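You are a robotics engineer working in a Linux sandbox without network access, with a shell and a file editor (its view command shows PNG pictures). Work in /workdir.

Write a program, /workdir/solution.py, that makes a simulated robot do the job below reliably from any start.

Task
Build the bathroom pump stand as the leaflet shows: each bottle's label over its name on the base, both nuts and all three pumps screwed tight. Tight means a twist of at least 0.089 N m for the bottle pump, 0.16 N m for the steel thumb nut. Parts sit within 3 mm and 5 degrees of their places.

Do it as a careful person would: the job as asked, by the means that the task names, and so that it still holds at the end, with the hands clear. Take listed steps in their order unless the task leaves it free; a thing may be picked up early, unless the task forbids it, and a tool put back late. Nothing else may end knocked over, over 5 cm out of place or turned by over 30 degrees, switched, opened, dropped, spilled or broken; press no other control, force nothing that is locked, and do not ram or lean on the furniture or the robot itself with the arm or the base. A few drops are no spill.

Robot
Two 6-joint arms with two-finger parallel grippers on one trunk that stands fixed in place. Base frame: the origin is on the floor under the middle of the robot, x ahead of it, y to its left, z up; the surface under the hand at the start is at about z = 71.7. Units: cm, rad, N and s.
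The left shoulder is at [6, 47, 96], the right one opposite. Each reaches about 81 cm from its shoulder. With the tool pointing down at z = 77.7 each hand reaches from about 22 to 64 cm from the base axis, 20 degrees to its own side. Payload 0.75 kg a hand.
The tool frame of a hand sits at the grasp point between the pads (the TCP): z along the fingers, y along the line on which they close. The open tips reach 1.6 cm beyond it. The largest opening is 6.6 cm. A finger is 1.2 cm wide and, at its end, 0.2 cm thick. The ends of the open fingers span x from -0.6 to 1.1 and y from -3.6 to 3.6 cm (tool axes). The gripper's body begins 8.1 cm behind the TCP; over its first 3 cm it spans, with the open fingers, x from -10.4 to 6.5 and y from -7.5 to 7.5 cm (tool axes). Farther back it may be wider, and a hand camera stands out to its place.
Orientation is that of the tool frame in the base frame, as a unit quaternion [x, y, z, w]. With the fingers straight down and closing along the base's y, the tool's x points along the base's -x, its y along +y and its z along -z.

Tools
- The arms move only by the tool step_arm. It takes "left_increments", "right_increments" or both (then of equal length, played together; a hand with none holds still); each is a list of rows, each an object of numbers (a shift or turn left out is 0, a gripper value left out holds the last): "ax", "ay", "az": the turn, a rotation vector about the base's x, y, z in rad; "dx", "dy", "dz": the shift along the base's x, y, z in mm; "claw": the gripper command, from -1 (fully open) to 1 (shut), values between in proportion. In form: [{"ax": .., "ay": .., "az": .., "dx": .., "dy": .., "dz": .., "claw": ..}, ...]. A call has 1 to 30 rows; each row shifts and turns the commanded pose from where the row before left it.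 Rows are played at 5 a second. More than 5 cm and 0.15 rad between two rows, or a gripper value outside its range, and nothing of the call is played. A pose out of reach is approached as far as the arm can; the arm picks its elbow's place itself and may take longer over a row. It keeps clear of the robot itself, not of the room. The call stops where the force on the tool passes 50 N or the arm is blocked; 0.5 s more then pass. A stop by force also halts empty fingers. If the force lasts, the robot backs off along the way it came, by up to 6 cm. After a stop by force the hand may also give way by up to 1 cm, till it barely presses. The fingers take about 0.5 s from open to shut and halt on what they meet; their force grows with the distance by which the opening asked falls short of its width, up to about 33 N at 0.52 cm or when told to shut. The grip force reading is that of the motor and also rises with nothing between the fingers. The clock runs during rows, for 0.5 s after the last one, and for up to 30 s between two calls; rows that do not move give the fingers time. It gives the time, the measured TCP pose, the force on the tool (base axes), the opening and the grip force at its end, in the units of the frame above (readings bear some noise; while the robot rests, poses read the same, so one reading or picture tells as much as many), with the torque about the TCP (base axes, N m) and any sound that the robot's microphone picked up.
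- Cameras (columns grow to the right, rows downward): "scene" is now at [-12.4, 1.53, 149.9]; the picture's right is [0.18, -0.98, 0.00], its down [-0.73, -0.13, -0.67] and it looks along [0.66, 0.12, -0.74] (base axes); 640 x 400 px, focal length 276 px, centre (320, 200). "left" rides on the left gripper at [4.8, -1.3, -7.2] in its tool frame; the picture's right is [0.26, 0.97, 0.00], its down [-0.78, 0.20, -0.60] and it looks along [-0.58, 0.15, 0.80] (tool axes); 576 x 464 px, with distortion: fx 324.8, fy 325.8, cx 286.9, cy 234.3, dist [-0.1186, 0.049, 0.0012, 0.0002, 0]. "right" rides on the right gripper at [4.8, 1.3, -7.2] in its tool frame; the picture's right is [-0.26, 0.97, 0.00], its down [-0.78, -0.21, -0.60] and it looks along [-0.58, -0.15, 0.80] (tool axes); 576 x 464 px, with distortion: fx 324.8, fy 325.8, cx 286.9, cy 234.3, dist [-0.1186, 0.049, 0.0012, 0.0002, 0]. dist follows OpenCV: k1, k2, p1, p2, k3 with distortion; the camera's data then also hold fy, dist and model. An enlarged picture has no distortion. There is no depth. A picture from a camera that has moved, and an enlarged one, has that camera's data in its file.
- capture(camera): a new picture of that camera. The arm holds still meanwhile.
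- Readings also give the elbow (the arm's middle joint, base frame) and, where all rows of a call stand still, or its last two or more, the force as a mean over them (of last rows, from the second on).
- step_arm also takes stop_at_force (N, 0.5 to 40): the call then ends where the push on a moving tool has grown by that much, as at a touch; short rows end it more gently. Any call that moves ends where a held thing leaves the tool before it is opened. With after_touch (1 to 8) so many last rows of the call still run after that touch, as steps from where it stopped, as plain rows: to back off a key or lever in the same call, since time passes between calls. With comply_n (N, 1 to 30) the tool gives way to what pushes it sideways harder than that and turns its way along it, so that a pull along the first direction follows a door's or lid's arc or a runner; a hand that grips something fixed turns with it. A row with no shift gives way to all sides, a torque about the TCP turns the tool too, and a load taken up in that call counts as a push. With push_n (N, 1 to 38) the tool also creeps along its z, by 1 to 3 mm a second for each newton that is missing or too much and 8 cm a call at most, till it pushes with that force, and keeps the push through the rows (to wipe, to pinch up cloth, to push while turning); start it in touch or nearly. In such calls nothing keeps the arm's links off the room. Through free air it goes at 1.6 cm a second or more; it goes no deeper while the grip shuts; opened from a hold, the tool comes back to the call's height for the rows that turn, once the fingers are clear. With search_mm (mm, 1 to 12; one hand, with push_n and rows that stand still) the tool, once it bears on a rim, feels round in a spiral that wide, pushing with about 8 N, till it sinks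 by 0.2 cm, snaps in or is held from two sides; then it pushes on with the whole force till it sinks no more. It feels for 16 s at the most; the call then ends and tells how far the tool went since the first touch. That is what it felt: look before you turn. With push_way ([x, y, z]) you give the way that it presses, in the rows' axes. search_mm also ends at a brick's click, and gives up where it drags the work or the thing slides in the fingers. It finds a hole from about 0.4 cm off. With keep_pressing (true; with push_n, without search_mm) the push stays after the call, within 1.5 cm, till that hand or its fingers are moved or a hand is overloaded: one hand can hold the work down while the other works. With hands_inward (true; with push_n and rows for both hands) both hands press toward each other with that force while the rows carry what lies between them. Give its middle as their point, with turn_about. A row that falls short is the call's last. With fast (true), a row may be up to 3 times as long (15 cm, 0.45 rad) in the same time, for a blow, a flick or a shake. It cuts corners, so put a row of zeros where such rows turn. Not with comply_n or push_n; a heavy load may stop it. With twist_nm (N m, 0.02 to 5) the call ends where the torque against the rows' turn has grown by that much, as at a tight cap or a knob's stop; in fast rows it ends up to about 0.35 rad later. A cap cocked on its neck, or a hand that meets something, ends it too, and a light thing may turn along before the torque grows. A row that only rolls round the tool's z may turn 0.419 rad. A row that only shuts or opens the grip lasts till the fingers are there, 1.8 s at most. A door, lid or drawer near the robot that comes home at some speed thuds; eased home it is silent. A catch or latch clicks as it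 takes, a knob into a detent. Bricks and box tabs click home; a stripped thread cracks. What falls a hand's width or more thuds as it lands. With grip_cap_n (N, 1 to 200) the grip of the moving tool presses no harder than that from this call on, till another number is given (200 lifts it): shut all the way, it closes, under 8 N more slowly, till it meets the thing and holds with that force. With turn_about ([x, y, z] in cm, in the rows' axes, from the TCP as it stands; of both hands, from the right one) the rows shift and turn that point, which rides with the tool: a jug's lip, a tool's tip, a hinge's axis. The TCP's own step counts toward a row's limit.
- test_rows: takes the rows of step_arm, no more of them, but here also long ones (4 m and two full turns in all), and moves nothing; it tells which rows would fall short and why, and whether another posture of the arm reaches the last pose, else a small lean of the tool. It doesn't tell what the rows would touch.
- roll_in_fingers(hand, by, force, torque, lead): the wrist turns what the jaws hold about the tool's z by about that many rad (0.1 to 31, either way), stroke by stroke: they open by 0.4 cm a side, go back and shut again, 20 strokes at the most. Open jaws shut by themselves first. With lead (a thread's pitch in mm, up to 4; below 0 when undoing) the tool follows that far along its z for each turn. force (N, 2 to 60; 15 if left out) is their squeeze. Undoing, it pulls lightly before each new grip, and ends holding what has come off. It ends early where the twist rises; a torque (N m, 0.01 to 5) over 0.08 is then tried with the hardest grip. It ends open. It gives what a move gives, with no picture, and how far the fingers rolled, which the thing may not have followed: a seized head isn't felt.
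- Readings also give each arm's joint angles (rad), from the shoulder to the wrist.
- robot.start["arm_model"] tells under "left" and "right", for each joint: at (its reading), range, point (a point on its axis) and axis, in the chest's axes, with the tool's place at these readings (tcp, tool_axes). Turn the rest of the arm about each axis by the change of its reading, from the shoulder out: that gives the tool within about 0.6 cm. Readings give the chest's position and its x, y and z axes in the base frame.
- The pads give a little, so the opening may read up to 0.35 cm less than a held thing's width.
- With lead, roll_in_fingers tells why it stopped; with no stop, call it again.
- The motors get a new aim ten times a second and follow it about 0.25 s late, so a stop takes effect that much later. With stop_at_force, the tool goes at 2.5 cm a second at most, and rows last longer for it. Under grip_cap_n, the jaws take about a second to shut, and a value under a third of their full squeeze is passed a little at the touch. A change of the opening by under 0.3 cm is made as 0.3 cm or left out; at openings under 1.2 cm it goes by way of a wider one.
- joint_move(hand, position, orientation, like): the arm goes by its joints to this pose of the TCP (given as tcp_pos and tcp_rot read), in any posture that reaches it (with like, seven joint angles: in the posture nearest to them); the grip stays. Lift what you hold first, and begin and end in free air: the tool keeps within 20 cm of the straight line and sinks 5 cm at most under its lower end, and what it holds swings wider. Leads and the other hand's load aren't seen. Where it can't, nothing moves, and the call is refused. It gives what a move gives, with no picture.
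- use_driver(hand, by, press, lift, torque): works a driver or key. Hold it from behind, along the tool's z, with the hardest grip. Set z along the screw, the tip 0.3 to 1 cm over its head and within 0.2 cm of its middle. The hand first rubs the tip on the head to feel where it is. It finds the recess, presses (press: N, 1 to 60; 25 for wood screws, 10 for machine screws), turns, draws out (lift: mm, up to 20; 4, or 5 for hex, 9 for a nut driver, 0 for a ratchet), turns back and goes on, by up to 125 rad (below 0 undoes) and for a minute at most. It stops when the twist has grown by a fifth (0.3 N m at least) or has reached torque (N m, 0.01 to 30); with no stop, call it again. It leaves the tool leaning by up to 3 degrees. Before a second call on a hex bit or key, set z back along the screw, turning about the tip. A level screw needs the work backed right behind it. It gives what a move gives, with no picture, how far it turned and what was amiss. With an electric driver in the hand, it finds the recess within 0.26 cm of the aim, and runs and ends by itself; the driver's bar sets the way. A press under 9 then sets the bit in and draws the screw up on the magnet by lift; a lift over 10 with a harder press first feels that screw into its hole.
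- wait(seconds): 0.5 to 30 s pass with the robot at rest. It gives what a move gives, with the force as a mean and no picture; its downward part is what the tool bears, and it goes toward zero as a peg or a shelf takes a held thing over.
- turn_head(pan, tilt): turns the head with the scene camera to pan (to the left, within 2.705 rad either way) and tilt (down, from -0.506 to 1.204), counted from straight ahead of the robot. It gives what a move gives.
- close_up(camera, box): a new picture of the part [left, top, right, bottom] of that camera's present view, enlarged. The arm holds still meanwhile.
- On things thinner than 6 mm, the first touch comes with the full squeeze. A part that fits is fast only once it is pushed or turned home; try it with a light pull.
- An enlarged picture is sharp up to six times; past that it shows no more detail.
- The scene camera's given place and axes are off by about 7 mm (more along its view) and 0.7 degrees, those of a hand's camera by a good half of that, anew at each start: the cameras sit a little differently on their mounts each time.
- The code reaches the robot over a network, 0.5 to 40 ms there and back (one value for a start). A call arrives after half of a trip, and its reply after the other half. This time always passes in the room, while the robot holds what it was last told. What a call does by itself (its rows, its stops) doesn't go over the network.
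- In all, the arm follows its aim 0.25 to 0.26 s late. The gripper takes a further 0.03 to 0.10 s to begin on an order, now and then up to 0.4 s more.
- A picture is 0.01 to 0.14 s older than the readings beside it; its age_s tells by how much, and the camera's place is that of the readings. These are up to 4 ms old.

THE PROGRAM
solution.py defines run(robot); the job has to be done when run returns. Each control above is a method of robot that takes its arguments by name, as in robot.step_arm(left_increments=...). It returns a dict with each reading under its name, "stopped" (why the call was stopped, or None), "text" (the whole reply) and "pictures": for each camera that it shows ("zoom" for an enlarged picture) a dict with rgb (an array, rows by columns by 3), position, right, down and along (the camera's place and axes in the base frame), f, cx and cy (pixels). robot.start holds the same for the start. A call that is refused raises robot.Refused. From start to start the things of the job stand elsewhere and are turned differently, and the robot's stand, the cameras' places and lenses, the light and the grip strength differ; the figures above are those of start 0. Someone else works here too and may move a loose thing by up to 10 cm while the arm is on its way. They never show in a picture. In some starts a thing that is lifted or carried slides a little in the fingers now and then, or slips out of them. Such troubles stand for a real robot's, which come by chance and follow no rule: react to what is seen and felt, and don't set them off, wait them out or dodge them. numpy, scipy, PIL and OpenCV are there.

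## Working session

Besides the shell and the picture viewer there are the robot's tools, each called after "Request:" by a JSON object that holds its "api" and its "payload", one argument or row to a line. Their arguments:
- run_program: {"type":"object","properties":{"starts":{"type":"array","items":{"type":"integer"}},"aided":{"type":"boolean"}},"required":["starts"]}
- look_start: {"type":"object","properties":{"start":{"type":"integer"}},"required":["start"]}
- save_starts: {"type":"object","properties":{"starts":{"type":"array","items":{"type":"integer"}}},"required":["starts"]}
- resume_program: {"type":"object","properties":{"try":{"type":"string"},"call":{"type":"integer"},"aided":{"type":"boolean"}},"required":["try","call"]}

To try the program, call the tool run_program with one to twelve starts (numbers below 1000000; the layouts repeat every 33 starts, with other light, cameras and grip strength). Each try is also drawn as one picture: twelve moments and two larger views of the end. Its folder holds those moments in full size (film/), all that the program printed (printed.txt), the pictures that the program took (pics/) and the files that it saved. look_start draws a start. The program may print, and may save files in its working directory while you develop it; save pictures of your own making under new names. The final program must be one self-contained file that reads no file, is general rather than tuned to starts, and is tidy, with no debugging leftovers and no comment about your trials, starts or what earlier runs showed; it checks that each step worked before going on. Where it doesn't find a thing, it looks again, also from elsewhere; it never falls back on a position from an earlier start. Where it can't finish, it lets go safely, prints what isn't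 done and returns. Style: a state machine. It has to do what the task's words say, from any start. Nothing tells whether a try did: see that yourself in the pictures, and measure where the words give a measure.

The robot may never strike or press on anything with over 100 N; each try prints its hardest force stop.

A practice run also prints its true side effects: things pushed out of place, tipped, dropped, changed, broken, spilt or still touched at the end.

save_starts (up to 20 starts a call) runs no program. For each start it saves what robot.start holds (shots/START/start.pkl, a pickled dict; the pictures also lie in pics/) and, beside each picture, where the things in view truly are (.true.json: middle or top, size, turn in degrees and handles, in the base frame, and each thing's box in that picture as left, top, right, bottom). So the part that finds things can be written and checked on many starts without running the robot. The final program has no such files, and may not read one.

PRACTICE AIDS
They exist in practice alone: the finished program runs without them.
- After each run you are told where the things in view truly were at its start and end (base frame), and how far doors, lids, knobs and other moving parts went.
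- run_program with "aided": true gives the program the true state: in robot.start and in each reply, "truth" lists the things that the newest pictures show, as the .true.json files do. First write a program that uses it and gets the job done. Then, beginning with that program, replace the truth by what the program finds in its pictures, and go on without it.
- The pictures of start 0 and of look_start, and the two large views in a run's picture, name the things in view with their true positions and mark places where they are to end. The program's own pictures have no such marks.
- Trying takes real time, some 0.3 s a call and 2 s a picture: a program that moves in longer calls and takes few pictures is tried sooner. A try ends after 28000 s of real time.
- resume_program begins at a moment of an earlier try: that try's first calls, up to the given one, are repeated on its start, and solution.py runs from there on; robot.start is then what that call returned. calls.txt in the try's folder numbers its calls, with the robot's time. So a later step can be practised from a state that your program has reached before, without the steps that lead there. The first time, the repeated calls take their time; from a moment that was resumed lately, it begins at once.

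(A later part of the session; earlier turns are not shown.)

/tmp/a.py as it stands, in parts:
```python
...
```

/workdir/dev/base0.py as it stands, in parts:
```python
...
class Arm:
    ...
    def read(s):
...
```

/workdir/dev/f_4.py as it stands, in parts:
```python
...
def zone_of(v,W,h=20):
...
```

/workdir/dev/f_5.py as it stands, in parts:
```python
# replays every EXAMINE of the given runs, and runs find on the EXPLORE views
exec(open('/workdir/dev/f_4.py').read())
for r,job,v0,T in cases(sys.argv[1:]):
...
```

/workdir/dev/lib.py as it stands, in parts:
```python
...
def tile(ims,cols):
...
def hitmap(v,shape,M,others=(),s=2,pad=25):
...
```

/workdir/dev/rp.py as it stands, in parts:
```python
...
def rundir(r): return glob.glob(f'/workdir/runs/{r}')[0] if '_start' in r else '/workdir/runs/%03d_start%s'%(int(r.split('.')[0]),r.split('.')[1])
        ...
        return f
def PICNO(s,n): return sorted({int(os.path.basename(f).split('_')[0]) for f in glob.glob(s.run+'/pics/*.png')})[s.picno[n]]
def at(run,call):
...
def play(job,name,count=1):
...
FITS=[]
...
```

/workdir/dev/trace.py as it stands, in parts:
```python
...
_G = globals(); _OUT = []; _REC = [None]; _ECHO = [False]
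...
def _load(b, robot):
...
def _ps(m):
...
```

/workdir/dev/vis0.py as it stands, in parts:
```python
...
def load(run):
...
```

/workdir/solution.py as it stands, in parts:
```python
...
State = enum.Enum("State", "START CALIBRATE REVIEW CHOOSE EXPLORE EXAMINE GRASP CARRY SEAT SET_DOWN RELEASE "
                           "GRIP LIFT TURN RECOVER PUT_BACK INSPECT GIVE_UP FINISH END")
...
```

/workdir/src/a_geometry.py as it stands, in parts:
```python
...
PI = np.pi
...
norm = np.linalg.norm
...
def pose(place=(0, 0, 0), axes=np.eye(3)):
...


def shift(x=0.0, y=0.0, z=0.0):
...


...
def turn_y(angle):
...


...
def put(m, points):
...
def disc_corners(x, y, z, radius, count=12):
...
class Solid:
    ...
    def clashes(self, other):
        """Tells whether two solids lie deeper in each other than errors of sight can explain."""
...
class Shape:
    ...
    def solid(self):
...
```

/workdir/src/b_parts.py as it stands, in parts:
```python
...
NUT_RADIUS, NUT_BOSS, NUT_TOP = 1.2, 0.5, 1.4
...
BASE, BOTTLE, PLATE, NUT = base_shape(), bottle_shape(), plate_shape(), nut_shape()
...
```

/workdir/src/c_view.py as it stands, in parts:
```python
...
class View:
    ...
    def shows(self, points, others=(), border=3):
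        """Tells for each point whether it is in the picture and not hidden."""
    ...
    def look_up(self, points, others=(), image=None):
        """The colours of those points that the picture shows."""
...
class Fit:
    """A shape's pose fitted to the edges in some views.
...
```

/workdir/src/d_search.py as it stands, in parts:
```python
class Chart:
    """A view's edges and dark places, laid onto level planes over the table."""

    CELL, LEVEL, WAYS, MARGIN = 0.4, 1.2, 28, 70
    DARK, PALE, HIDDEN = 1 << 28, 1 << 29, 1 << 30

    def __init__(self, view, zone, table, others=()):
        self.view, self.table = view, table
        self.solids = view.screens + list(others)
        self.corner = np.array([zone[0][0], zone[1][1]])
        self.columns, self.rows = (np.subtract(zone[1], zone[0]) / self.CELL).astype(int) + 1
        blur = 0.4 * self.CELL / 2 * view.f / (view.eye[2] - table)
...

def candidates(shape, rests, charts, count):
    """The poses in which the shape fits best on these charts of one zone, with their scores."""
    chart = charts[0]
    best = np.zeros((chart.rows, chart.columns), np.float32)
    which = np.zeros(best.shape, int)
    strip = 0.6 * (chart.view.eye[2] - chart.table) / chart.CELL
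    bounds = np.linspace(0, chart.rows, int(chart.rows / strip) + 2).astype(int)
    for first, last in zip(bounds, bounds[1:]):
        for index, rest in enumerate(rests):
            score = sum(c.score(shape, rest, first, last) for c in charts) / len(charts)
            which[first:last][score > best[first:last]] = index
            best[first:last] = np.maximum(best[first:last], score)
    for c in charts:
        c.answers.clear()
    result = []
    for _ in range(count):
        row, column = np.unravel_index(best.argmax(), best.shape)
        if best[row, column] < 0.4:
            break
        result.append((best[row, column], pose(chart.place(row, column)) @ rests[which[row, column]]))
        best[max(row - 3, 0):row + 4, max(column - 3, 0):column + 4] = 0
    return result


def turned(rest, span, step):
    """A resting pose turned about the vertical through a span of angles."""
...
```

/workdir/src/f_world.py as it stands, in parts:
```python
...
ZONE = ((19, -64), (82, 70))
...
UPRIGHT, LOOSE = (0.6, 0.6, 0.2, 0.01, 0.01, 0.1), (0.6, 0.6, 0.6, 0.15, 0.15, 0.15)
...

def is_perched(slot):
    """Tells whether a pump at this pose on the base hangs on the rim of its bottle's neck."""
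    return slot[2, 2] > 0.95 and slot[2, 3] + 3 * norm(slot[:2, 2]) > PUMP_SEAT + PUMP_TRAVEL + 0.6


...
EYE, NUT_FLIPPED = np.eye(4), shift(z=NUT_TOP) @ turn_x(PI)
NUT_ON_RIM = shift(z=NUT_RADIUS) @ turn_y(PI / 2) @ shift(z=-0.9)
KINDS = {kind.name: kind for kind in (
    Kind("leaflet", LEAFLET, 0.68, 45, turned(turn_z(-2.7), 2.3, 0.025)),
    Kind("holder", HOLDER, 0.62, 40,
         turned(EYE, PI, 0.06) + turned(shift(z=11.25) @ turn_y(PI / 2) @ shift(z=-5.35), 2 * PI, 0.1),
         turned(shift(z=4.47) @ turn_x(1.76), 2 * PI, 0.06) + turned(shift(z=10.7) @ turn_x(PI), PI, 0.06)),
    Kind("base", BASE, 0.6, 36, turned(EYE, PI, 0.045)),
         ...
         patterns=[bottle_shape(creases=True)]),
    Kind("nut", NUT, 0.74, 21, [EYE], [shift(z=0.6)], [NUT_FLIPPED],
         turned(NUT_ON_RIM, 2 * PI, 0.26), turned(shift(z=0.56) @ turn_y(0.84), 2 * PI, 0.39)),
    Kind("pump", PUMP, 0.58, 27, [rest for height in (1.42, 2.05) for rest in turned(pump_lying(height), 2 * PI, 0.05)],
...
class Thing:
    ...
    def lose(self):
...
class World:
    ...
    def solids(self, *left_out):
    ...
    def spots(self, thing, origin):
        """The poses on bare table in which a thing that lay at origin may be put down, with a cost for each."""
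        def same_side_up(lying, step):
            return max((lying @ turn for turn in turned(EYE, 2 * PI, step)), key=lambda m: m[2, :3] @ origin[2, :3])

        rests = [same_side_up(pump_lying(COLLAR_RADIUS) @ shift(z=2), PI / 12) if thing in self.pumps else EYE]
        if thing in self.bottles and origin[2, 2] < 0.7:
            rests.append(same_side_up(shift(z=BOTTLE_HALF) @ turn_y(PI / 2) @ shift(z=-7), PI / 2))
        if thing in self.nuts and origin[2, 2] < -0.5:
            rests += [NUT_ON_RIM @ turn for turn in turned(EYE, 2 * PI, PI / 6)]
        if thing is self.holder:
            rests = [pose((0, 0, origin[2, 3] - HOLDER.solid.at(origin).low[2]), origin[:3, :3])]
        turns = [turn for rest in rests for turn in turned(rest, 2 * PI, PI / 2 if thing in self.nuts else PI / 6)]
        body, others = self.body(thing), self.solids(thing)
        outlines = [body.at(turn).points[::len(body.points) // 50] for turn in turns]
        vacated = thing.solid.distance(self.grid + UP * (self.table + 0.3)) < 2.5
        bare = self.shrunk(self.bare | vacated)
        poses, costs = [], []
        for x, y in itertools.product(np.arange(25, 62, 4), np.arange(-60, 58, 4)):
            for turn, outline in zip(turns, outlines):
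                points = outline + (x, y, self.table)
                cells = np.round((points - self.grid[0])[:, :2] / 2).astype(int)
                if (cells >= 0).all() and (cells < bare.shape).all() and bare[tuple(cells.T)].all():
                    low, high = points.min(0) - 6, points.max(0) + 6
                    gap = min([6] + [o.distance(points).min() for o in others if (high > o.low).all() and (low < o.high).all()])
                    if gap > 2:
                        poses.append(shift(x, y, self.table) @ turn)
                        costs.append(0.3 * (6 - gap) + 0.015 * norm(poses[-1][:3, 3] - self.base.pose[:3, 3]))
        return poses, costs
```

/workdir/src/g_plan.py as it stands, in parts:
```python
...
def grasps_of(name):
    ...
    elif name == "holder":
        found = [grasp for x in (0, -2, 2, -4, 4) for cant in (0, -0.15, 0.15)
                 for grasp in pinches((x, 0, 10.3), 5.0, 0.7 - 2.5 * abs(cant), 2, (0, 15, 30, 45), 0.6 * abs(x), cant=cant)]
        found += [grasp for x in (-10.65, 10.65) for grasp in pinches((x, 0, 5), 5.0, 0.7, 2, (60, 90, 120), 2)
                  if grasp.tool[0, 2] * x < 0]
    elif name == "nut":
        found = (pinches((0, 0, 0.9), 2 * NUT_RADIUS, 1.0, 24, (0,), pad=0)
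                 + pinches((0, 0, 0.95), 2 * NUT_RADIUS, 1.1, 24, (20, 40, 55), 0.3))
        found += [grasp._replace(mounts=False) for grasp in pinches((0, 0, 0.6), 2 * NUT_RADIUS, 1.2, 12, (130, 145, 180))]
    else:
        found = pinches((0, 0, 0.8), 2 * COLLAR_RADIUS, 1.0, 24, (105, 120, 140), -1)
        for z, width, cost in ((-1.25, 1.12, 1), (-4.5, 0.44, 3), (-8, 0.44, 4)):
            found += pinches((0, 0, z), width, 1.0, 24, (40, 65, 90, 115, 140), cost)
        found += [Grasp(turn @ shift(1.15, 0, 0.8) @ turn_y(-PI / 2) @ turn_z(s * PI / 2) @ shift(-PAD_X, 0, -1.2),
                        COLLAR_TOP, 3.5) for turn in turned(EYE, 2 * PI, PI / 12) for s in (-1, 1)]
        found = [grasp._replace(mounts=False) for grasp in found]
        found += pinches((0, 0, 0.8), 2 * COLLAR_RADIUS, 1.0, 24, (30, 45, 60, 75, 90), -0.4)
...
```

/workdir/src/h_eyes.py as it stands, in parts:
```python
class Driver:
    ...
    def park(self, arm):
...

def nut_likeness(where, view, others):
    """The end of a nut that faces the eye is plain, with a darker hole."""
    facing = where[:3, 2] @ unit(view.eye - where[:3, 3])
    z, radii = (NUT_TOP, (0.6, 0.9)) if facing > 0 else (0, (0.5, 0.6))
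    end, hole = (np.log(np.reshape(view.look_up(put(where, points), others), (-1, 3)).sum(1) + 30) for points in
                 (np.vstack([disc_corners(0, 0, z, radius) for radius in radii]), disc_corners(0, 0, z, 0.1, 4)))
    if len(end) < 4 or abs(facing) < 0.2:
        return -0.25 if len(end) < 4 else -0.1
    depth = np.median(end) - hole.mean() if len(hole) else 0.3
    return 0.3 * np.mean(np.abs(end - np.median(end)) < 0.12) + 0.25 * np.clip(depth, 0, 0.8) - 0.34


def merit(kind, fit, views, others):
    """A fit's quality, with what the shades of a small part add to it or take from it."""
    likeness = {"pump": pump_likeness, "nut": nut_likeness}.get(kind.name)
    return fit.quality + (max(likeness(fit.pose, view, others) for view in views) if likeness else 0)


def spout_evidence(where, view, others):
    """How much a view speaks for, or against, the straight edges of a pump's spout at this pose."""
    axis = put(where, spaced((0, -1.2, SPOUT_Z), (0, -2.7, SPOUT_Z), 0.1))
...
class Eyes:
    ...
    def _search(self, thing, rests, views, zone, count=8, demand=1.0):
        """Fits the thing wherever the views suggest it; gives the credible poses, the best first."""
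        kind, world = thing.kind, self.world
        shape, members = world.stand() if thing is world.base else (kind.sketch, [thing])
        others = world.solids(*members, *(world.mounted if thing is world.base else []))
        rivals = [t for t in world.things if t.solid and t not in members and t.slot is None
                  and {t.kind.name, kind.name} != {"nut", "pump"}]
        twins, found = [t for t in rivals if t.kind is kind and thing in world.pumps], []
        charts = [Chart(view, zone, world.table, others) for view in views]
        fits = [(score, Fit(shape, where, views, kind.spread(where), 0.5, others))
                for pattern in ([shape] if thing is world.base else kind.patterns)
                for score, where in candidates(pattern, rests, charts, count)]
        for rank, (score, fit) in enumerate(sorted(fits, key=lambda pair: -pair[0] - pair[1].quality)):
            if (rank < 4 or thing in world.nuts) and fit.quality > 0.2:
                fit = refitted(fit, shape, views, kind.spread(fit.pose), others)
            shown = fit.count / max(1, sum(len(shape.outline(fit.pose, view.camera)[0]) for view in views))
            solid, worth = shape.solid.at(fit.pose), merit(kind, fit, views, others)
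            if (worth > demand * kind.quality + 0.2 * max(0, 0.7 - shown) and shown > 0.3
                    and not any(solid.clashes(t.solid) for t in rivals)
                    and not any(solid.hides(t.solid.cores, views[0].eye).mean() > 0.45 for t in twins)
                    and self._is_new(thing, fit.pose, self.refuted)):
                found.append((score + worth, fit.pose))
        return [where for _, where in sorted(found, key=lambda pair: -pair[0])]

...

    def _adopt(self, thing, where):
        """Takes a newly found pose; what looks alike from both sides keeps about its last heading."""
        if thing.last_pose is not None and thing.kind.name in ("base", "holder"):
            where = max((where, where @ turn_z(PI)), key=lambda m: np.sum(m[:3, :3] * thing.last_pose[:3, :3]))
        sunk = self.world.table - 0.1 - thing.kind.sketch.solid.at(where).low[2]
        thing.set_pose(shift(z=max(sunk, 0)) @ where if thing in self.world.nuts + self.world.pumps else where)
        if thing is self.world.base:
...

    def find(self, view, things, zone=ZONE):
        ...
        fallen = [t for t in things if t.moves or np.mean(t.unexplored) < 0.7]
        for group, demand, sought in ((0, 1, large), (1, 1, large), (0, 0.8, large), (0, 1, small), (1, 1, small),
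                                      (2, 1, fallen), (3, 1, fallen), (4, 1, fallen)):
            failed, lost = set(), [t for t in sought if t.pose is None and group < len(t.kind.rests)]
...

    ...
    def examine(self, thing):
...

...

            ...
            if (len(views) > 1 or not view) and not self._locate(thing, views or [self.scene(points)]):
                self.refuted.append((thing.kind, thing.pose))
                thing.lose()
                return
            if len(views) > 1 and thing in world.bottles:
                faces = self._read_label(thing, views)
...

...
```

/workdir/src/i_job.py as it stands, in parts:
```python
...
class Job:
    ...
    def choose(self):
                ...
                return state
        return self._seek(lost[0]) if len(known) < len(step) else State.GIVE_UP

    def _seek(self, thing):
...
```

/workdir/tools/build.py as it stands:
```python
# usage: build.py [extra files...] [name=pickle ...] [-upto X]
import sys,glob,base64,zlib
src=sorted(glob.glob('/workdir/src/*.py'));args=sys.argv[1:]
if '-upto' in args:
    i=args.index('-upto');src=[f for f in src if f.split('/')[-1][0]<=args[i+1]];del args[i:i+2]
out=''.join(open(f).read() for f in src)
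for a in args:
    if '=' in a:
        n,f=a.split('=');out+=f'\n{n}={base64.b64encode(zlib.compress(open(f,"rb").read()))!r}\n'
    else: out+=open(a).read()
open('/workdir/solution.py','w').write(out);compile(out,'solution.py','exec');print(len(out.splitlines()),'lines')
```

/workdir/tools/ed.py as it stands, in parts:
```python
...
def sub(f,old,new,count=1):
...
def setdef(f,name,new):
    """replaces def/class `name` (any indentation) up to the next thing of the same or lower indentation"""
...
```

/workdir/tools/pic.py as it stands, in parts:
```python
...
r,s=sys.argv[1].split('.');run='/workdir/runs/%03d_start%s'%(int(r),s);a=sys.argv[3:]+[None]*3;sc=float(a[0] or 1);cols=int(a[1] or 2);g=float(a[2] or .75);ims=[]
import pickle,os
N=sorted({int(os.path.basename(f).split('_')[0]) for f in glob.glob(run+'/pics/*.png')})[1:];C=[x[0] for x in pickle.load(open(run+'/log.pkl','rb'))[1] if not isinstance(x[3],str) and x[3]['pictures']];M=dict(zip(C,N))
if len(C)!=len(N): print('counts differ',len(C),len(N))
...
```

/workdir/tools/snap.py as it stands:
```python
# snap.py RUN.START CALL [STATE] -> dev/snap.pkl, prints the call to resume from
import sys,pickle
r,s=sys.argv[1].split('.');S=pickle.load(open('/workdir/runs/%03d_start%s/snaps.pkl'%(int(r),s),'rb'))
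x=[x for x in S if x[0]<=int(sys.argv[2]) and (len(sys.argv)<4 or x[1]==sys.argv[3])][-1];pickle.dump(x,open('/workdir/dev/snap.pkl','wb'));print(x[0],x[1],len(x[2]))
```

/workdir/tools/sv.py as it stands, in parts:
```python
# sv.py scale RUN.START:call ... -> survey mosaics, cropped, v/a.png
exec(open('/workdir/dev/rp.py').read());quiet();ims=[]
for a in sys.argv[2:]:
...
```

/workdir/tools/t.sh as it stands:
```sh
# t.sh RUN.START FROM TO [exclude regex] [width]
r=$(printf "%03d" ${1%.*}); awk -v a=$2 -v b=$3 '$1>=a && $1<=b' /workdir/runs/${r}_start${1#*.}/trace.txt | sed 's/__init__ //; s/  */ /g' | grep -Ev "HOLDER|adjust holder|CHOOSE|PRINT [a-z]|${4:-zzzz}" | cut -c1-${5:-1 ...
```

```bash
cd /workdir && cat > /tmp/e.py <<'E'
exec(open('/workdir/tools/ed.py').read())
sub('f','''NUT_ON_RIM = shift(z=NUT_RADIUS) @ turn_y(PI / 2) @ shift(z=-0.9)
''','')
sub('f','''def is_perched(slot):''','''def nut_on_rim(lean=0.0):
    return shift(z=NUT_RADIUS + 0.4 * lean) @ turn_y(PI / 2 + lean) @ shift(z=-0.9)


def is_perched(slot):''')
sub('f','turned(NUT_ON_RIM,','turned(nut_on_rim(),')
sub('f','[NUT_ON_RIM @ turn','[nut_on_rim(0.17) @ turn')
sub('g','12, (130, 145, 180))','12, (140, 180))')
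E
python3 /tmp/e.py;python3 /tmp/a.py | cut -c1-600 | tail -32;  python3 tools/snap.py 37.12 445 REVIEW; python3 tools/build.py SNAP=dev/snap.pkl dev/trace.py
```

```text
 458    466  route nut0 r w2.4 t40 o2.2 c0.2 @45,-25 -> r w2.4 t40 o2.2 c0.3 @41,-39 cpu5
Counter({(0, 140, np.float64(0.0), False): 68, (1, 55, np.float64(0.0), False): 36, (0, 140, np.float64(0.0), True): 28, (1, 55, np.float64(0.0), True): 17, (-1, 140, np.float64(0.0), False): 10, (0, 55, np.float64(0.3), False): 9, (-1, 140, np.float64(0.0), True): 8, (0, 55, np.float64(0.0), True): 4, (0, 55, np.float64(0.0), False): 1})
-140.0 8 3467 0 0
-55.0 0 0 0 48
-40.0 0 0 6232 48
-20.0 0 0 7572 24
0.0 0 0 9100 24
20.0 0 0 8204 24
40.0 0 0 7796 48
55.0 0 9114 0 48
140.0 8 4199 0 0
180.0 22 0 0 0
445 REVIEW 115088
2984 lines
```

Request:
{"api": "resume_program", "payload": {
  "try": "037_start12",
  "call": 445,
  "aided": true
}}

```text
start 12: the program ran to its end; ended at 672 s after 163 calls; force stops 0; side effects: none; picture: runs/038_start12/film.png
truly, at the start (base frame, cm): pump stand base middle [37.4, 5.2, 78.6], turned -96.0 degrees; square shampoo bottle middle [53.1, 40.1, 78.4], turned -52.0 degrees; square conditioner bottle middle [24.5, 24.6, 78.4], turned 110.0 degrees; square body wash bottle middle [38.8, 33.0, 78.4], turned -154.0 degrees; collar plate middle [48.4, 1.5, 73.5], turned -96.0 degrees; bottle pump middle [33.7, -18.2, 73.2], turned 105.0 degrees; bottle pump middle [32.6, -57.6, 73.2], turned 142.0 degrees; bottle pump middle [28.7, -18.2, 73.2], turned -87.0 degrees; steel thumb nut middle [45.5, -28.5, 72.4], turned 162.0 degrees; steel thumb nut middle [36.5, -21.9, 72.4], turned 114.0 degrees; pump stand leaflet middle [63.2, -23.7,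 84.9], turned -99.0 degrees; wooden pump holder middle [27.7, -44.3, 82.9], turned 91.0 degrees; wooden plate rest middle [48.4, 1.5, 72.5], turned -96.0 degrees
truly, at the end (base frame, cm): pump stand base middle [37.4, 5.1, 78.6], turned -96.0 degrees; square shampoo bottle middle [38.1, 11.2, 79.2], turned -96.0 degrees; square conditioner bottle middle [37.4, 5.1, 79.2], turned -96.0 degrees; square body wash bottle middle [36.7, -1.1, 79.2], turned -97.0 degrees; collar plate middle [37.5, 5.0, 84.0], turned -96.0 degrees; bottle pump middle [33.7, -18.2, 73.2], turned 105.0 degrees; bottle pump middle [32.6, -57.6, 73.2], turned 142.0 degrees; bottle pump middle [28.7, -18.2, 73.2], turned -87.0 degrees; steel thumb nut middle [40.0, -39.8, 72.9], turned 0.0 degrees; steel thumb nut middle [36.1, -6.3, 84.9], turned 8.0 degrees; wooden pump holder middle [27.7, -44.3, 82.9], turned 91.0 degrees
calls 608 clock 672 cpu 62 mishaps 4 PRINT Not done: the nut isn't in place; the pump isn't in place; the pump isn't in place; the pump isn't in place
```

```bash
cd /workdir && sh tools/t.sh 38.12 445 700 'fit<|lower|twist|steer|press|find|CHOOSE|fit_mounted|PRINT' 170 | head -70
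```

```text
 445 459 REVIEW nut0
 454 459 EXAMINE nut0
 458 466 examine nut0 (45.51,-24.79,73.07 y-36.3 t179.8) ERR[ 0.22 0.01 -0.03] y-134 t180 w0.00 frontTrue 
 458 466 route nut0 r w2.4 t40 o2.2 c0.2 @46,-25 -> r w2.4 t40 o2.2 c0.3 @41,-39 cpu5
 458 466 GRASP nut0
 461 474 adjust nut0 True (45.51,-24.70,73.10 y-7.5 t179.7) ERR[ 0.21 0.1 -0. ] y-134 t180 
 465 479 set_opening right 0.0 -> 2.38 grip33.7 
 466 481 !! GRASP nut0 Mishap('stopped in row 8 (right hand): the held thing left the tool; the commanded pose is now the measured one') @ play<follow<pass_through<grasp
 466 481 RECOVER nut0
 468 487 REVIEW nut0
 477 487 EXAMINE nut0
 481 495 examine nut0 (46.26,-25.41,73.07 y-145.7 t179.9) ERR[ 0.16 0.09 -0.03] y-117 t180 w0.00 frontTrue 
 481 495 route nut0 r w2.4 t40 o2.2 c0.2 @46,-25 -> r w2.4 t40 o2.2 c0.3 @41,-39 cpu5
 481 495 GRASP nut0
 484 502 adjust nut0 True (46.27,-25.33,73.08 y-110.6 t179.9) ERR[ 0.17 0.16 -0.02] y-117 t180 
 492 510 set_opening right 0.0 -> 2.34 grip33.1 
 493 513 CARRY nut0
 494 513 see_load (46.37,-25.13,76.98 y88.0 t179.5) ERR[0.17 0.18 0.08] y-117 t180 open2.34 
 496 516 see_load (40.99,-39.05,86.01 y-89.7 t99.0) ERR[0.3 0.06 0.1 ] y17 t99 open2.34 
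 496 516 SET_DOWN nut0
 499 521 RELEASE nut0
 502 524 EXAMINE nut0
 506 528 examine nut0 None w0.00 frontTrue 
 506 528 !! EXAMINE nut0 Mishap("the nut isn't where it was thought") @ examine
 506 528 RECOVER nut0
 507 533 REVIEW nut0
 516 533 EXPLORE nut0
 518 538 EXPLORE nut0
 520 543 EXPLORE nut0
 522 548 EXPLORE nut0
 524 552 EXPLORE nut0
 526 556 EXPLORE nut0
 528 562 EXPLORE nut0
 530 565 EXPLORE nut0
 532 570 EXAMINE nut0
 537 581 examine nut0 None w0.00 frontTrue 
 537 581 !! EXAMINE nut0 Mishap("the nut isn't where it was thought") @ examine
 537 581 RECOVER nut0
 538 586 REVIEW nut0
 547 586 EXPLORE nut0
 547 586 RECOVER nut0
 547 586 REVIEW nut0
 556 586 EXPLORE nut0
 558 595 EXPLORE nut0
 560 598 EXPLORE nut0
 563 606 EXAMINE nut0
 568 617 examine nut0 None w0.00 frontTrue 
 568 617 !! EXAMINE nut0 Mishap("the nut isn't where it was thought") @ examine
 568 617 RECOVER nut0
 569 622 REVIEW nut0
 578 622 EXPLORE nut0
 580 629 EXPLORE nut0
 583 635 EXPLORE nut0
 585 639 EXPLORE nut0
 588 644 EXPLORE nut0
 591 650 EXPLORE nut0
 591 650 RECOVER nut0
 592 653 REVIEW nut0
 601 653 EXPLORE nut0
 603 659 EXAMINE nut0
 607 667 examine nut0 (40.18,11.90,73.03 y-6.0 t96.8) ERR[ 4.77 18.13 -11.96] y8 t0 w0.00 frontTrue 
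 607 667 route nut0 None 
 607 667 blockers nut0: [] 
 607 667 route nut0 bold None 
 607 667 blockers nut0: [] 
 607 667 GIVE_UP -
 607 667 FINISH -
```

```bash
cd /workdir && ls runs/038_start12/pics | head -5; ls runs/038_start12/pics | wc -l; python3 - <<'E'
import pickle
L=pickle.load(open('runs/038_start12/log.pkl','rb'))[1]
P=[x for x in L if not isinstance(x[3],str) and x[3]['pictures']];print(len(P))
print([x[0] for x in P if x[2].get('camera')!='scene' and 490<x[0]<540])
print([(t['centre'],t['yaw'],t['tilt']) for x in P if x[0] in (504,506,518) for t in x[3]['truth'] if 'nut' in t['name']])
E
python3 tools/pic.py 38.12 496,504,506,518,534,537 0.6 3 0.7
```

```text
488_zoom.json
488_zoom.png
489_zoom.json
489_zoom.png
490_zoom.json
192
96
[494, 496, 504, 506, 518, 520, 522, 524, 526, 528, 530, 532, 535, 537]
[([40.0, -39.8, 72.9], 0.0, 90), ([36.1, -6.3, 84.9], 8.0, 0), ([40.0, -39.8, 72.9], 0.0, 90), ([36.1, -6.3, 84.9], 8.0, 0), ([40.0, -39.8, 72.9], 0.0, 90), ([36.1, -6.3, 84.9], 8.0, 0)]
counts differ 96 95Traceback (most recent call last):
  File "/workdir/tools/pic.py", line 8, in <module>
    f=glob.glob(f'{run}/pics/{M[int(n)]:03d}_*.png')
                              ~^^^^^^^^
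KeyError: 534
```

View /workdir/v/a.png

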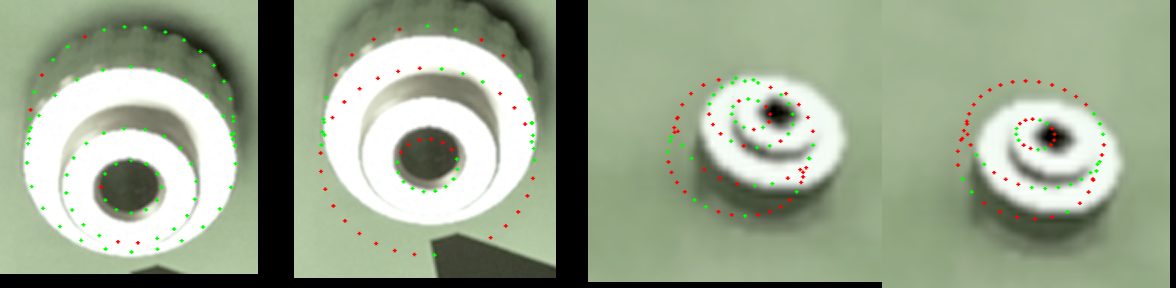

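```bash
cd /workdir && cat > /tmp/e.py <<'E'
exec(open('/workdir/tools/ed.py').read())
sub('tools/pic.py',"for f in glob.glob(run+'/pics/*.png')})[1:]","for f in glob.glob(run+'/pics/*.png')}-{0})")
sub('dev/rp.py',"for f in glob.glob(s.run+'/pics/*.png')})[s.picno[n]]","for f in glob.glob(s.run+'/pics/*.png')}|{0})[s.picno[n]]")
E
python3 /tmp/e.py; cat > /tmp/a.py <<'E'
exec(open('/workdir/dev/f_4.py').read())
_G['_dump']=lambda j:0;K=KINDS['nut'];ims=[]
job,name=at('38.12',(502,'EXAMINE'));FITS.clear();t=job.thing;g=t.pose;o=job.world.solids(t);play(job,name,1);views=FITS[0][3]
def top(n=4):
    L=sorted([(round(merit(K,f,v,o),2),round(f.quality,2),f.count,round(f.pose[2,2],1),put(f.pose,(0,0,.7)).round(1),f) for f,s,g,v,o in FITS if s is NUT],key=lambda x:-x[0])
    for l in L[:n]: print(*l[:-1],end=' | ')
    print();return L[0][-1]
f=top();f0=FITS[0][0];print(f0.quality,f0.count)
ims=[hitmap(v,NUT,ff.pose,o,2,22) for ff in (f0,f) for v in views]
job,name=at('38.12',(507,'REVIEW'));FITS.clear();play(job,name,1);v0=job.eyes.overview;top()
f=Fit(NUT,f.pose,[v0],LOOSE,.8,o);print(f.quality,merit(K,f,[v0],o));ims.append(hitmap(v0,NUT,f.pose,o,6,12))
cv2.imwrite('v/a.png',tile(ims,5))
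E
python3 /tmp/a.py | cut -c1-300 | tail -12
```

```text
0.55 0.65 74 0.2 [ 41.  -39.9  73.1] | 0.45 0.55 135 0.6 [ 40.2 -39.3  72.2] | 0.43 0.63 135 0.7 [ 40.3 -39.9  72.7] | 0.43 0.53 143 0.5 [ 40.4 -39.7  72.4] | 
0.5033557046979866 149
0.68 0.78 67 -0.2 [51.  10.  73.2] | 0.66 0.76 45 -0.2 [51.6 10.1 72.6] | 0.64 0.74 57 -0.1 [51.3 10.1 72.9] | 0.62 0.62 26 1.0 [50.7  9.8 72.1] | 
0.21621621621621623 0.1520660592414237
```

View /workdir/v/a.png

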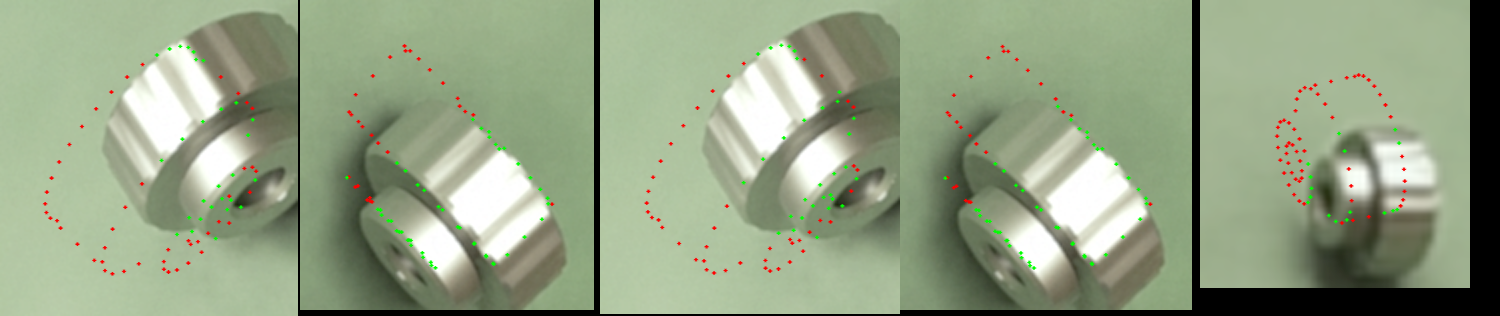

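```bash
cd /workdir && cat > /tmp/b.py <<'E'
exec(open('/workdir/dev/f_4.py').read())
_G['_dump']=lambda j:0;K=KINDS['nut'];ims=[]
job,name=at('38.12',(502,'EXAMINE'));FITS.clear();t=job.thing;g=t.pose;o=job.world.solids(t);play(job,name,1);views=FITS[0][3];W=job.world
f=Fit(NUT,shift(-.8)@FITS[0][0].pose,views,LOOSE,.5,o);f=Fit(NUT,f.pose,views,LOOSE,.4,o);print(f.quality,merit(K,f,views,o),_ps(f.pose),put(f.pose,(0,0,.7)))
ims=[hitmap(v,NUT,f.pose,o,2,22) for v in views]
def cand(vs,zone,n):
    for gi in (3,4,0):
        print(gi,[(round(float(s),2),round(float(norm(put(w,(0,0,.7))-put(f.pose,(0,0,.7)))),1),round(float(w[:3,2]@f.pose[:3,2]),1)) for s,w in candidates(NUT,K.rests[gi],[Chart(v,zone,W.table,o) for v in vs],n)])
cand(views,(g[:2,3]-6,g[:2,3]+6),4)
job,name=at('38.12',(507,'REVIEW'));FITS.clear();play(job,name,1);v0=job.eyes.overview
h=Fit(NUT,shift(0,-.4)@f.pose,[v0],LOOSE,.5,o);print(h.quality,merit(K,h,[v0],o));ims.append(hitmap(v0,NUT,h.pose,o,6,12));cand([v0],ZONE,8);cand([v0],(g[:2,3]-6,g[:2,3]+6),3)
job,name=at('38.12',(516,'EXPLORE'));FITS.clear();play(job,name,1);v=FITS[0][3][0]
h=Fit(NUT,f.pose,[v],LOOSE,.5,o);print(h.quality,merit(K,h,[v],o));ims.append(hitmap(v,NUT,h.pose,o,6,12));cand([v],zone_of(v,W),8)
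cv2.imwrite('v/a.png',tile(ims,5))
E
python3 /tmp/b.py | cut -c1-300 | tail -22; sed -n '/^class View/,/^class Fit/p' src/c_view.py | sed -n '1,22p;/def find_edges/,/^def /p'
```

```text
0.7357142857142858 0.7405458000728062 (40.35,-39.26,72.55 y-86.0 t84.7) [ 40.39 -39.96  72.62]
3 [(0.87, 0.5, -0.4), (0.53, 1.3, 0.6), (0.52, 1.6, -0.7), (0.49, 1.7, -0.1)]
4 [(0.91, 0.6, -0.2), (0.82, 0.3, -0.5), (0.73, 0.9, 0.7), (0.62, 1.4, 0.8)]
0 [(0.89, 0.5, 0.1)]
0.7866666666666666 0.780345245997111
3 [(0.9, 1.3, -0.8), (0.87, 32.7, -1.0), (0.85, 51.4, 1.0), (0.84, 13.4, -0.8), (0.82, 26.5, 1.0), (0.81, 23.7, -1.0), (0.81, 21.7, -1.0), (0.81, 23.7, 1.0)]
4 [(0.95, 1.4, -0.5), (0.93, 50.5, 0.1), (0.93, 48.6, 0.1), (0.93, 46.7, 0.1), (0.93, 45.3, 0.1), (0.93, 43.6, 0.1), (0.93, 42.2, 0.1), (0.93, 41.0, 0.1)]
0 [(0.9, 1.8, 0.1), (0.71, 0.9, 0.1), (0.63, 16.6, 0.1), (0.59, 56.1, 0.1), (0.57, 14.2, 0.1), (0.57, 51.1, 0.1), (0.57, 24.8, 0.1), (0.57, 17.4, 0.1)]
3 [(0.93, 1.5, -1.0), (0.74, 0.5, 0.8), (0.6, 1.2, -0.7)]
4 [(0.93, 1.6, -0.6), (0.83, 1.6, 0.7), (0.72, 1.3, 0.6)]
0 [(0.9, 1.8, 0.1), (0.71, 0.8, 0.1)]
0.6911764705882353 0.5482153356776518
3 [(0.85, 0.4, -0.9), (0.85, 10.4, 0.3), (0.8, 16.1, -1.0), (0.77, 10.0, 0.8), (0.74, 11.4, -0.8), (0.73, 12.2, 0.8), (0.72, 12.9, -0.1), (0.71, 15.8, -0.6)]
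4 [(0.87, 0.7, 0.6), (0.82, 0.3, 0.5), (0.79, 1.4, -0.6), (0.69, 1.2, -0.5), (0.64, 8.8, -0.6), (0.64, 10.8, 0.8), (0.63, 12.4, -0.6), (0.63, 14.2, 0.4)]
0 [(0.88, 0.2, 0.1), (0.75, 1.5, 0.1), (0.6, 5.6, 0.1), (0.6, 12.4, 0.1), (0.54, 15.6, 0.1), (0.53, 10.9, 0.1), (0.52, 11.5, 0.1), (0.52, 13.9, 0.1)]
class View:
    """A picture without distortion, with the camera's pose and the solids that may hide things."""

    def __init__(self, picture, camera, screens=()):
        self.rgb, self.f = picture["rgb"], picture["f"]
        self.centre = np.array([picture["cx"], picture["cy"]]) - 0.5
        self.size = np.array(self.rgb.shape[1::-1])
        self.camera, self.screens = camera, list(screens)

    @property
    def eye(self):
        return self.camera[:3, 3]

    def smooth(self):
        return cv2.GaussianBlur(self.rgb.astype(np.float32), (0, 0), 0.8)

    def dark(self):
        """For each pixel how dark it is, from 0 to 1, with small gleams left out."""
        light = cv2.morphologyEx(self.smooth.max(2), cv2.MORPH_OPEN, np.ones((5, 5)))
        return np.clip(2.5 - light / (0.24 * np.percentile(light[::4, ::4], 70) + 1), 0, 1).astype(np.float32)
    def find_edges(self, pixels, normal, tone, reach):
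        """Looks along each normal for the best edge; gives its offset and its strength, 0 to 1."""
        offsets = np.arange(-reach - 1, reach + 1.01, 0.5)
        line = pixels[:, None] + offsets[:, None] * normal[:, None]
        aside = 1.5 * (normal[:, ::-1] * (1, -1))[:, None]
        profile = (self.sample(line - aside) + self.sample(line) + self.sample(line + aside)) / 3
        rise = profile[:, 2:] - profile[:, :-2]
        step = norm(rise, axis=2) * (rise.sum(2) * tone[:, None] <= 0)
        inner, offsets = step[:, 1:-1], offsets[2:-2]
        peaks = np.where((inner >= step[:, 2:]) & (inner > step[:, :-2]), inner, 0)
        best = (peaks / (peaks + 15) * np.exp(-0.5 * (offsets / (0.6 * reach)) ** 2)).argmax(1)
        rows = np.arange(len(pixels))
        before, top, after = (step[rows, best + k] for k in range(3))
        fine = 0.25 * (before - after) / np.minimum(before - 2 * top + after, -1e-6)
        strength = peaks[rows, best]
        return np.where(strength > 0, offsets[best] + fine, 0), strength / (strength + 10)


class Fit:
```

View /workdir/v/a.png

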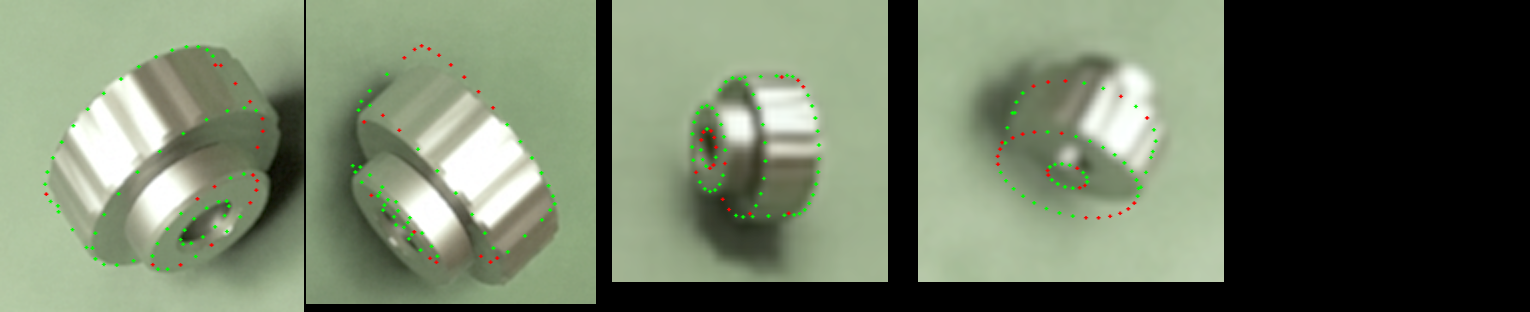

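```bash
cd /workdir && cat > /tmp/c.py <<'E'
exec(open('/workdir/dev/f_4.py').read())
import inspect
src=open('src/d_search.py').read().replace('55 ** 2','self.STRONG ** 2');exec(src);Chart.STRONG=55
_G['_dump']=lambda j:0;K=KINDS['nut'];ims=[];ODD=K.rests[2]+K.rests[3]+K.rests[4];V=[]
job,name=at('38.12',(502,'EXAMINE'));FITS.clear();t=job.thing;o=job.world.solids(t);play(job,name,1);V+=[FITS[0][3]];W=job.world
job,name=at('38.12',(507,'REVIEW'));play(job,name,1);V+=[[job.eyes.overview]]
for n in (516,518,520):
    job,name=at('38.12',(n,'EXPLORE'));FITS.clear();play(job,name,1);v=FITS[0][3][0]
    if v.shows(np.array([[40.4,-39.9,72.8]]),[]).all(): V+=[[v]]
c=np.array([40.3,-39.9]);zone=(c-2,c+2)
for cell,lev,st in ((.12,.4,30),(.12,.4,45),(.08,.3,25),(.16,.4,45)):
  class F(Chart): CELL,LEVEL,STRONG,MARGIN=cell,lev,st,30
  print(cell,st);t0=time.time()
  for vs in V:
    L=[]
    for s,w in candidates(NUT,ODD,[F(v,zone,W.table,o) for v in vs],3):
        f=Fit(NUT,w,vs,LOOSE,.3,o);L.append((f,f'{s:.2f} {w[1,2]:.1f},{w[2,2]:.1f} q{f.quality:.2f} m{merit(K,f,vs,o):.2f}'))
    print('   ',' | '.join(x[1] for x in L))
    if st==30: ims+=[hitmap(v,NUT,L[0][0].pose,o,2 if len(vs)>1 else 5,12) for v in vs]
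  print(time.time()-t0)
cv2.imwrite('v/a.png',tile(ims,6))
E
python3 /tmp/c.py | cut -c1-300 | tail -32
```

```text
0.12 30
    0.86 -1.0,0.0 q0.78 m0.75 | 0.73 0.7,0.7 q0.57 m0.34 | 0.70 0.3,0.7 q0.58 m0.35
    0.76 -1.0,0.0 q0.72 m0.70 | 0.70 0.9,0.0 q0.57 m0.47 | 0.69 0.7,0.0 q0.44 m0.29
    0.71 -1.0,0.0 q0.73 m0.59 | 0.69 0.0,0.7 q0.54 m0.25 | 0.69 -0.0,-1.0 q0.40 m0.24
    0.72 -1.0,0.0 q0.89 m0.79 | 0.68 0.7,0.7 q0.41 m0.33 | 0.67 -1.0,0.0 q0.59 m0.49
    0.77 -1.0,0.0 q0.71 m0.54 | 0.76 -0.7,0.7 q0.57 m0.40 | 0.72 0.0,0.7 q0.54 m0.30
0.2863640785217285
0.12 45
    0.84 -1.0,0.0 q0.78 m0.75 | 0.68 0.7,0.7 q0.51 m0.24 | 0.67 0.7,0.7 q0.56 m0.33
    0.73 -1.0,0.0 q0.72 m0.70 | 0.66 0.9,0.0 q0.57 m0.47 | 0.65 0.3,0.7 q0.31 m0.12
    0.68 -1.0,0.0 q0.73 m0.59 | 0.67 -0.7,0.7 q0.69 m0.45 | 0.66 -0.7,0.7 q0.54 m0.33
    0.72 -1.0,0.0 q0.89 m0.79 | 0.65 -1.0,0.0 q0.82 m0.72 | 0.64 -1.0,0.0 q0.59 m0.49
    0.74 -1.0,0.0 q0.58 m0.46 | 0.72 -0.7,0.7 q0.61 m0.45 | 0.69 0.0,0.7 q0.54 m0.30
0.26572251319885254
0.08 25
    0.85 -1.0,0.0 q0.78 m0.74 | 0.66 0.5,0.7 q0.57 m0.36 | 0.64 0.7,0.7 q0.57 m0.31
    0.72 -1.0,0.0 q0.72 m0.70 | 0.68 0.9,0.0 q0.58 m0.48 | 0.62 0.9,0.0 q0.40 m0.30
    0.70 -1.0,0.0 q0.73 m0.59 | 0.64 -0.7,0.7 q0.63 m0.39 | 0.64 -0.7,0.7 q0.66 m0.42
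    0.72 -1.0,0.0 q0.90 m0.80 | 0.68 -1.0,0.0 q0.81 m0.71 | 0.66 -1.0,0.0 q0.84 m0.74
    0.71 -1.0,0.0 q0.72 m0.55 | 0.67 1.0,0.0 q0.49 m0.39 | 0.66 0.0,0.7 q0.56 m0.32
0.3066093921661377
0.16 45
    0.84 -1.0,0.0 q0.78 m0.74 | 0.76 0.0,0.7 q0.53 m0.23 | 0.72 0.0,0.7 q0.52 m0.37
    0.76 0.9,0.0 q0.58 m0.48 | 0.75 -1.0,0.0 q0.68 m0.64 | 0.72 0.7,0.7 q0.48 m0.36
    0.74 -0.0,-1.0 q0.57 m0.46 | 0.71 -0.7,0.7 q0.50 m0.27 | 0.70 -1.0,0.0 q0.55 m0.43
    0.76 -1.0,0.0 q0.90 m0.80 | 0.68 -0.5,0.7 q0.57 m0.24 | 0.68 -1.0,0.0 q0.75 m0.65
    0.78 -0.0,-1.0 q0.46 m0.25 | 0.76 -0.7,0.7 q0.37 m0.20 | 0.76 -0.3,0.7 q0.51 m0.24
0.2618279457092285
```

View /workdir/v/a.png

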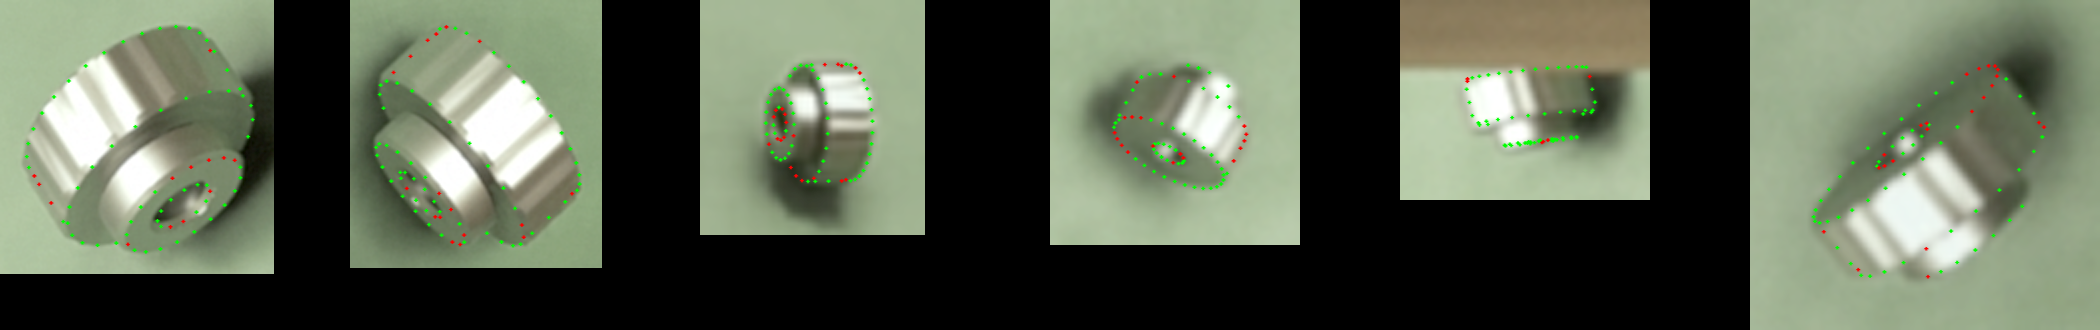

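```bash
cd /workdir && cat > /tmp/e.py <<'E'
exec(open('/workdir/tools/ed.py').read())
sub('d','CELL, LEVEL, WAYS, MARGIN = 0.4, 1.2, 28, 70','CELL, LEVEL, STRONG, WAYS, MARGIN = 0.4, 1.2, 55, 28, 70')
sub('d','55 ** 2','self.STRONG ** 2')
sub('d','''def candidates(shape,''','''class FineChart(Chart):
    CELL, LEVEL, STRONG, MARGIN = 0.1, 0.35, 28, 30


def candidates(shape,''')
sub('f','''[EYE], [shift(z=0.6)], [NUT_FLIPPED],
         turned(nut_on_rim(), 2 * PI, 0.26), turned(shift(z=0.56) @ turn_y(0.84), 2 * PI, 0.39)),''','''[EYE], [shift(z=0.6)], NUT_FALLEN),''')
sub('f','''KINDS = {kind.name''','''NUT_FALLEN = [NUT_FLIPPED] + turned(nut_on_rim(), 2 * PI, 0.22) + turned(shift(z=0.56) @ turn_y(0.84), 2 * PI, 0.3)
KINDS = {kind.name''')
sub('h','''(0, 1, small), (1, 1, small),
                                      (2, 1, fallen), (3, 1, fallen), (4, 1, fallen)):''','''(0, 1, small), (1, 1, small),
                                      (2, 1, fallen)):''')
setdef('h','nut_likeness','''
def nut_likeness(where, view, others):
    """The upper end of a nut that stands is plain, with a darker hole."""
    if abs(where[2, 2]) < 0.9:
        return 0.04
    z, radii = (NUT_TOP, (0.6, 0.9)) if where[2, 2] > 0 else (0, (0.5, 0.6))
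    end, hole = (np.log(np.reshape(view.look_up(put(where, points), others), (-1, 3)).sum(1) + 30) for points in
                 (np.vstack([disc_corners(0, 0, z, radius) for radius in radii]), disc_corners(0, 0, z, 0.1, 4)))
    if len(end) < 4:
        return -0.25
    depth = np.median(end) - hole.mean() if len(hole) else 0.3
    return 0.3 * np.mean(np.abs(end - np.median(end)) < 0.12) + 0.25 * np.clip(depth, 0, 0.8) - 0.34


def fallen_nuts(shape, rests, charts, count):
    """Candidates for a nut that has fallen over, sought finely wherever something is like a nut."""
    spots = [where[:2, 3] for score, where in candidates(shape, [EYE], charts, count) if score > 0.7]
    return [found for spot in spots for found in
            candidates(shape, rests, [FineChart(c.view, (spot - 2.5, spot + 2.5), c.table, c.solids) for c in charts], 2)]
''')
sub('h','''        charts = [Chart(view, zone, world.table, others) for view in views]
''','''        blocks = [t.solid for t in rivals] + ([world.rest] if world.rest and thing in world.nuts else [])
        charts = [Chart(view, zone, world.table, others) for view in views]
''')
sub('h','''                for score, where in candidates(pattern, rests, charts, count)]''','''                for score, where in (fallen_nuts if rests is NUT_FALLEN else candidates)(pattern, rests, charts, count)]''')
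sub('h','''not any(solid.clashes(t.solid) for t in rivals)''','''not any(solid.clashes(block) for block in blocks)''')
sub('i','''        return self._seek(lost[0]) if len(known) < len(step) else State.GIVE_UP
''','''        if len(known) < len(step):
            return self._seek(lost[0])
        self.tries[State.CHOOSE, known[0]] += 1
        if self.tries[State.CHOOSE, known[0]] > 2:
            return State.GIVE_UP
        for arm in self.rig.arms:
            self.driver.park(arm)
        self.eyes.refute(known[0])
        return State.REVIEW
''')
sub('h','''                self.refuted.append((thing.kind, thing.pose))
                thing.lose()
                return
''','''                self.refute(thing)
                return
''')
sub('h','''    def _adopt(self, thing, where):''','''    def refute(self, thing):
        """Loses a thing, and for a while doesn't take anything in that place for it."""
        self.refuted.append((thing.kind, thing.pose))
        thing.lose()

    def _adopt(self, thing, where):''')
E
python3 /tmp/e.py; cat > /tmp/a.py <<'E'
exec(open('/workdir/dev/f_4.py').read())
_G['_dump']=lambda j:0
for r,c,s in (('37.12',445,'REVIEW'),('38.12',502,'EXAMINE'),('38.12',507,'REVIEW'),('38.12',516,'EXPLORE'),('38.12',530,'EXPLORE'),('38.12',560,'EXPLORE'),('38.12',601,'EXPLORE'),('38.12',603,'EXAMINE'),('37.3',0,'')):
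    if not s: c,s=[x[:2] for x in pickle.load(open(rundir(r)+'/snaps.pkl','rb')) if x[1]=='EXAMINE' and _load(x[2],None).thing.name=='holder'][0]
    job,name=at(r,(c,s));job.eyes.refuted.clear();t=job.thing;play(job,name,1);print(r,c,s,_ps(t.pose));FITS.clear()
E
python3 /tmp/a.py | cut -c1-300 | tail -12;python3 tools/snap.py 38.12 502 EXAMINE; python3 tools/build.py SNAP=dev/snap.pkl dev/trace.py
```

```text
37.12 445 REVIEW (45.34,-25.08,73.19 y-2.5 t180.0)
38.12 502 EXAMINE (40.26,-39.08,72.89 y-89.2 t90.8)
38.12 507 REVIEW (40.19,-39.67,72.86 y-89.3 t88.3)
38.12 516 EXPLORE (40.26,-39.02,72.95 y-87.4 t90.3)
38.12 530 EXPLORE None
38.12 560 EXPLORE None
38.12 601 EXPLORE None
38.12 603 EXAMINE None
37.3 71 EXAMINE (47.94,-27.64,72.42 y83.6 t0.4)
502 EXAMINE 118425
3009 lines
```

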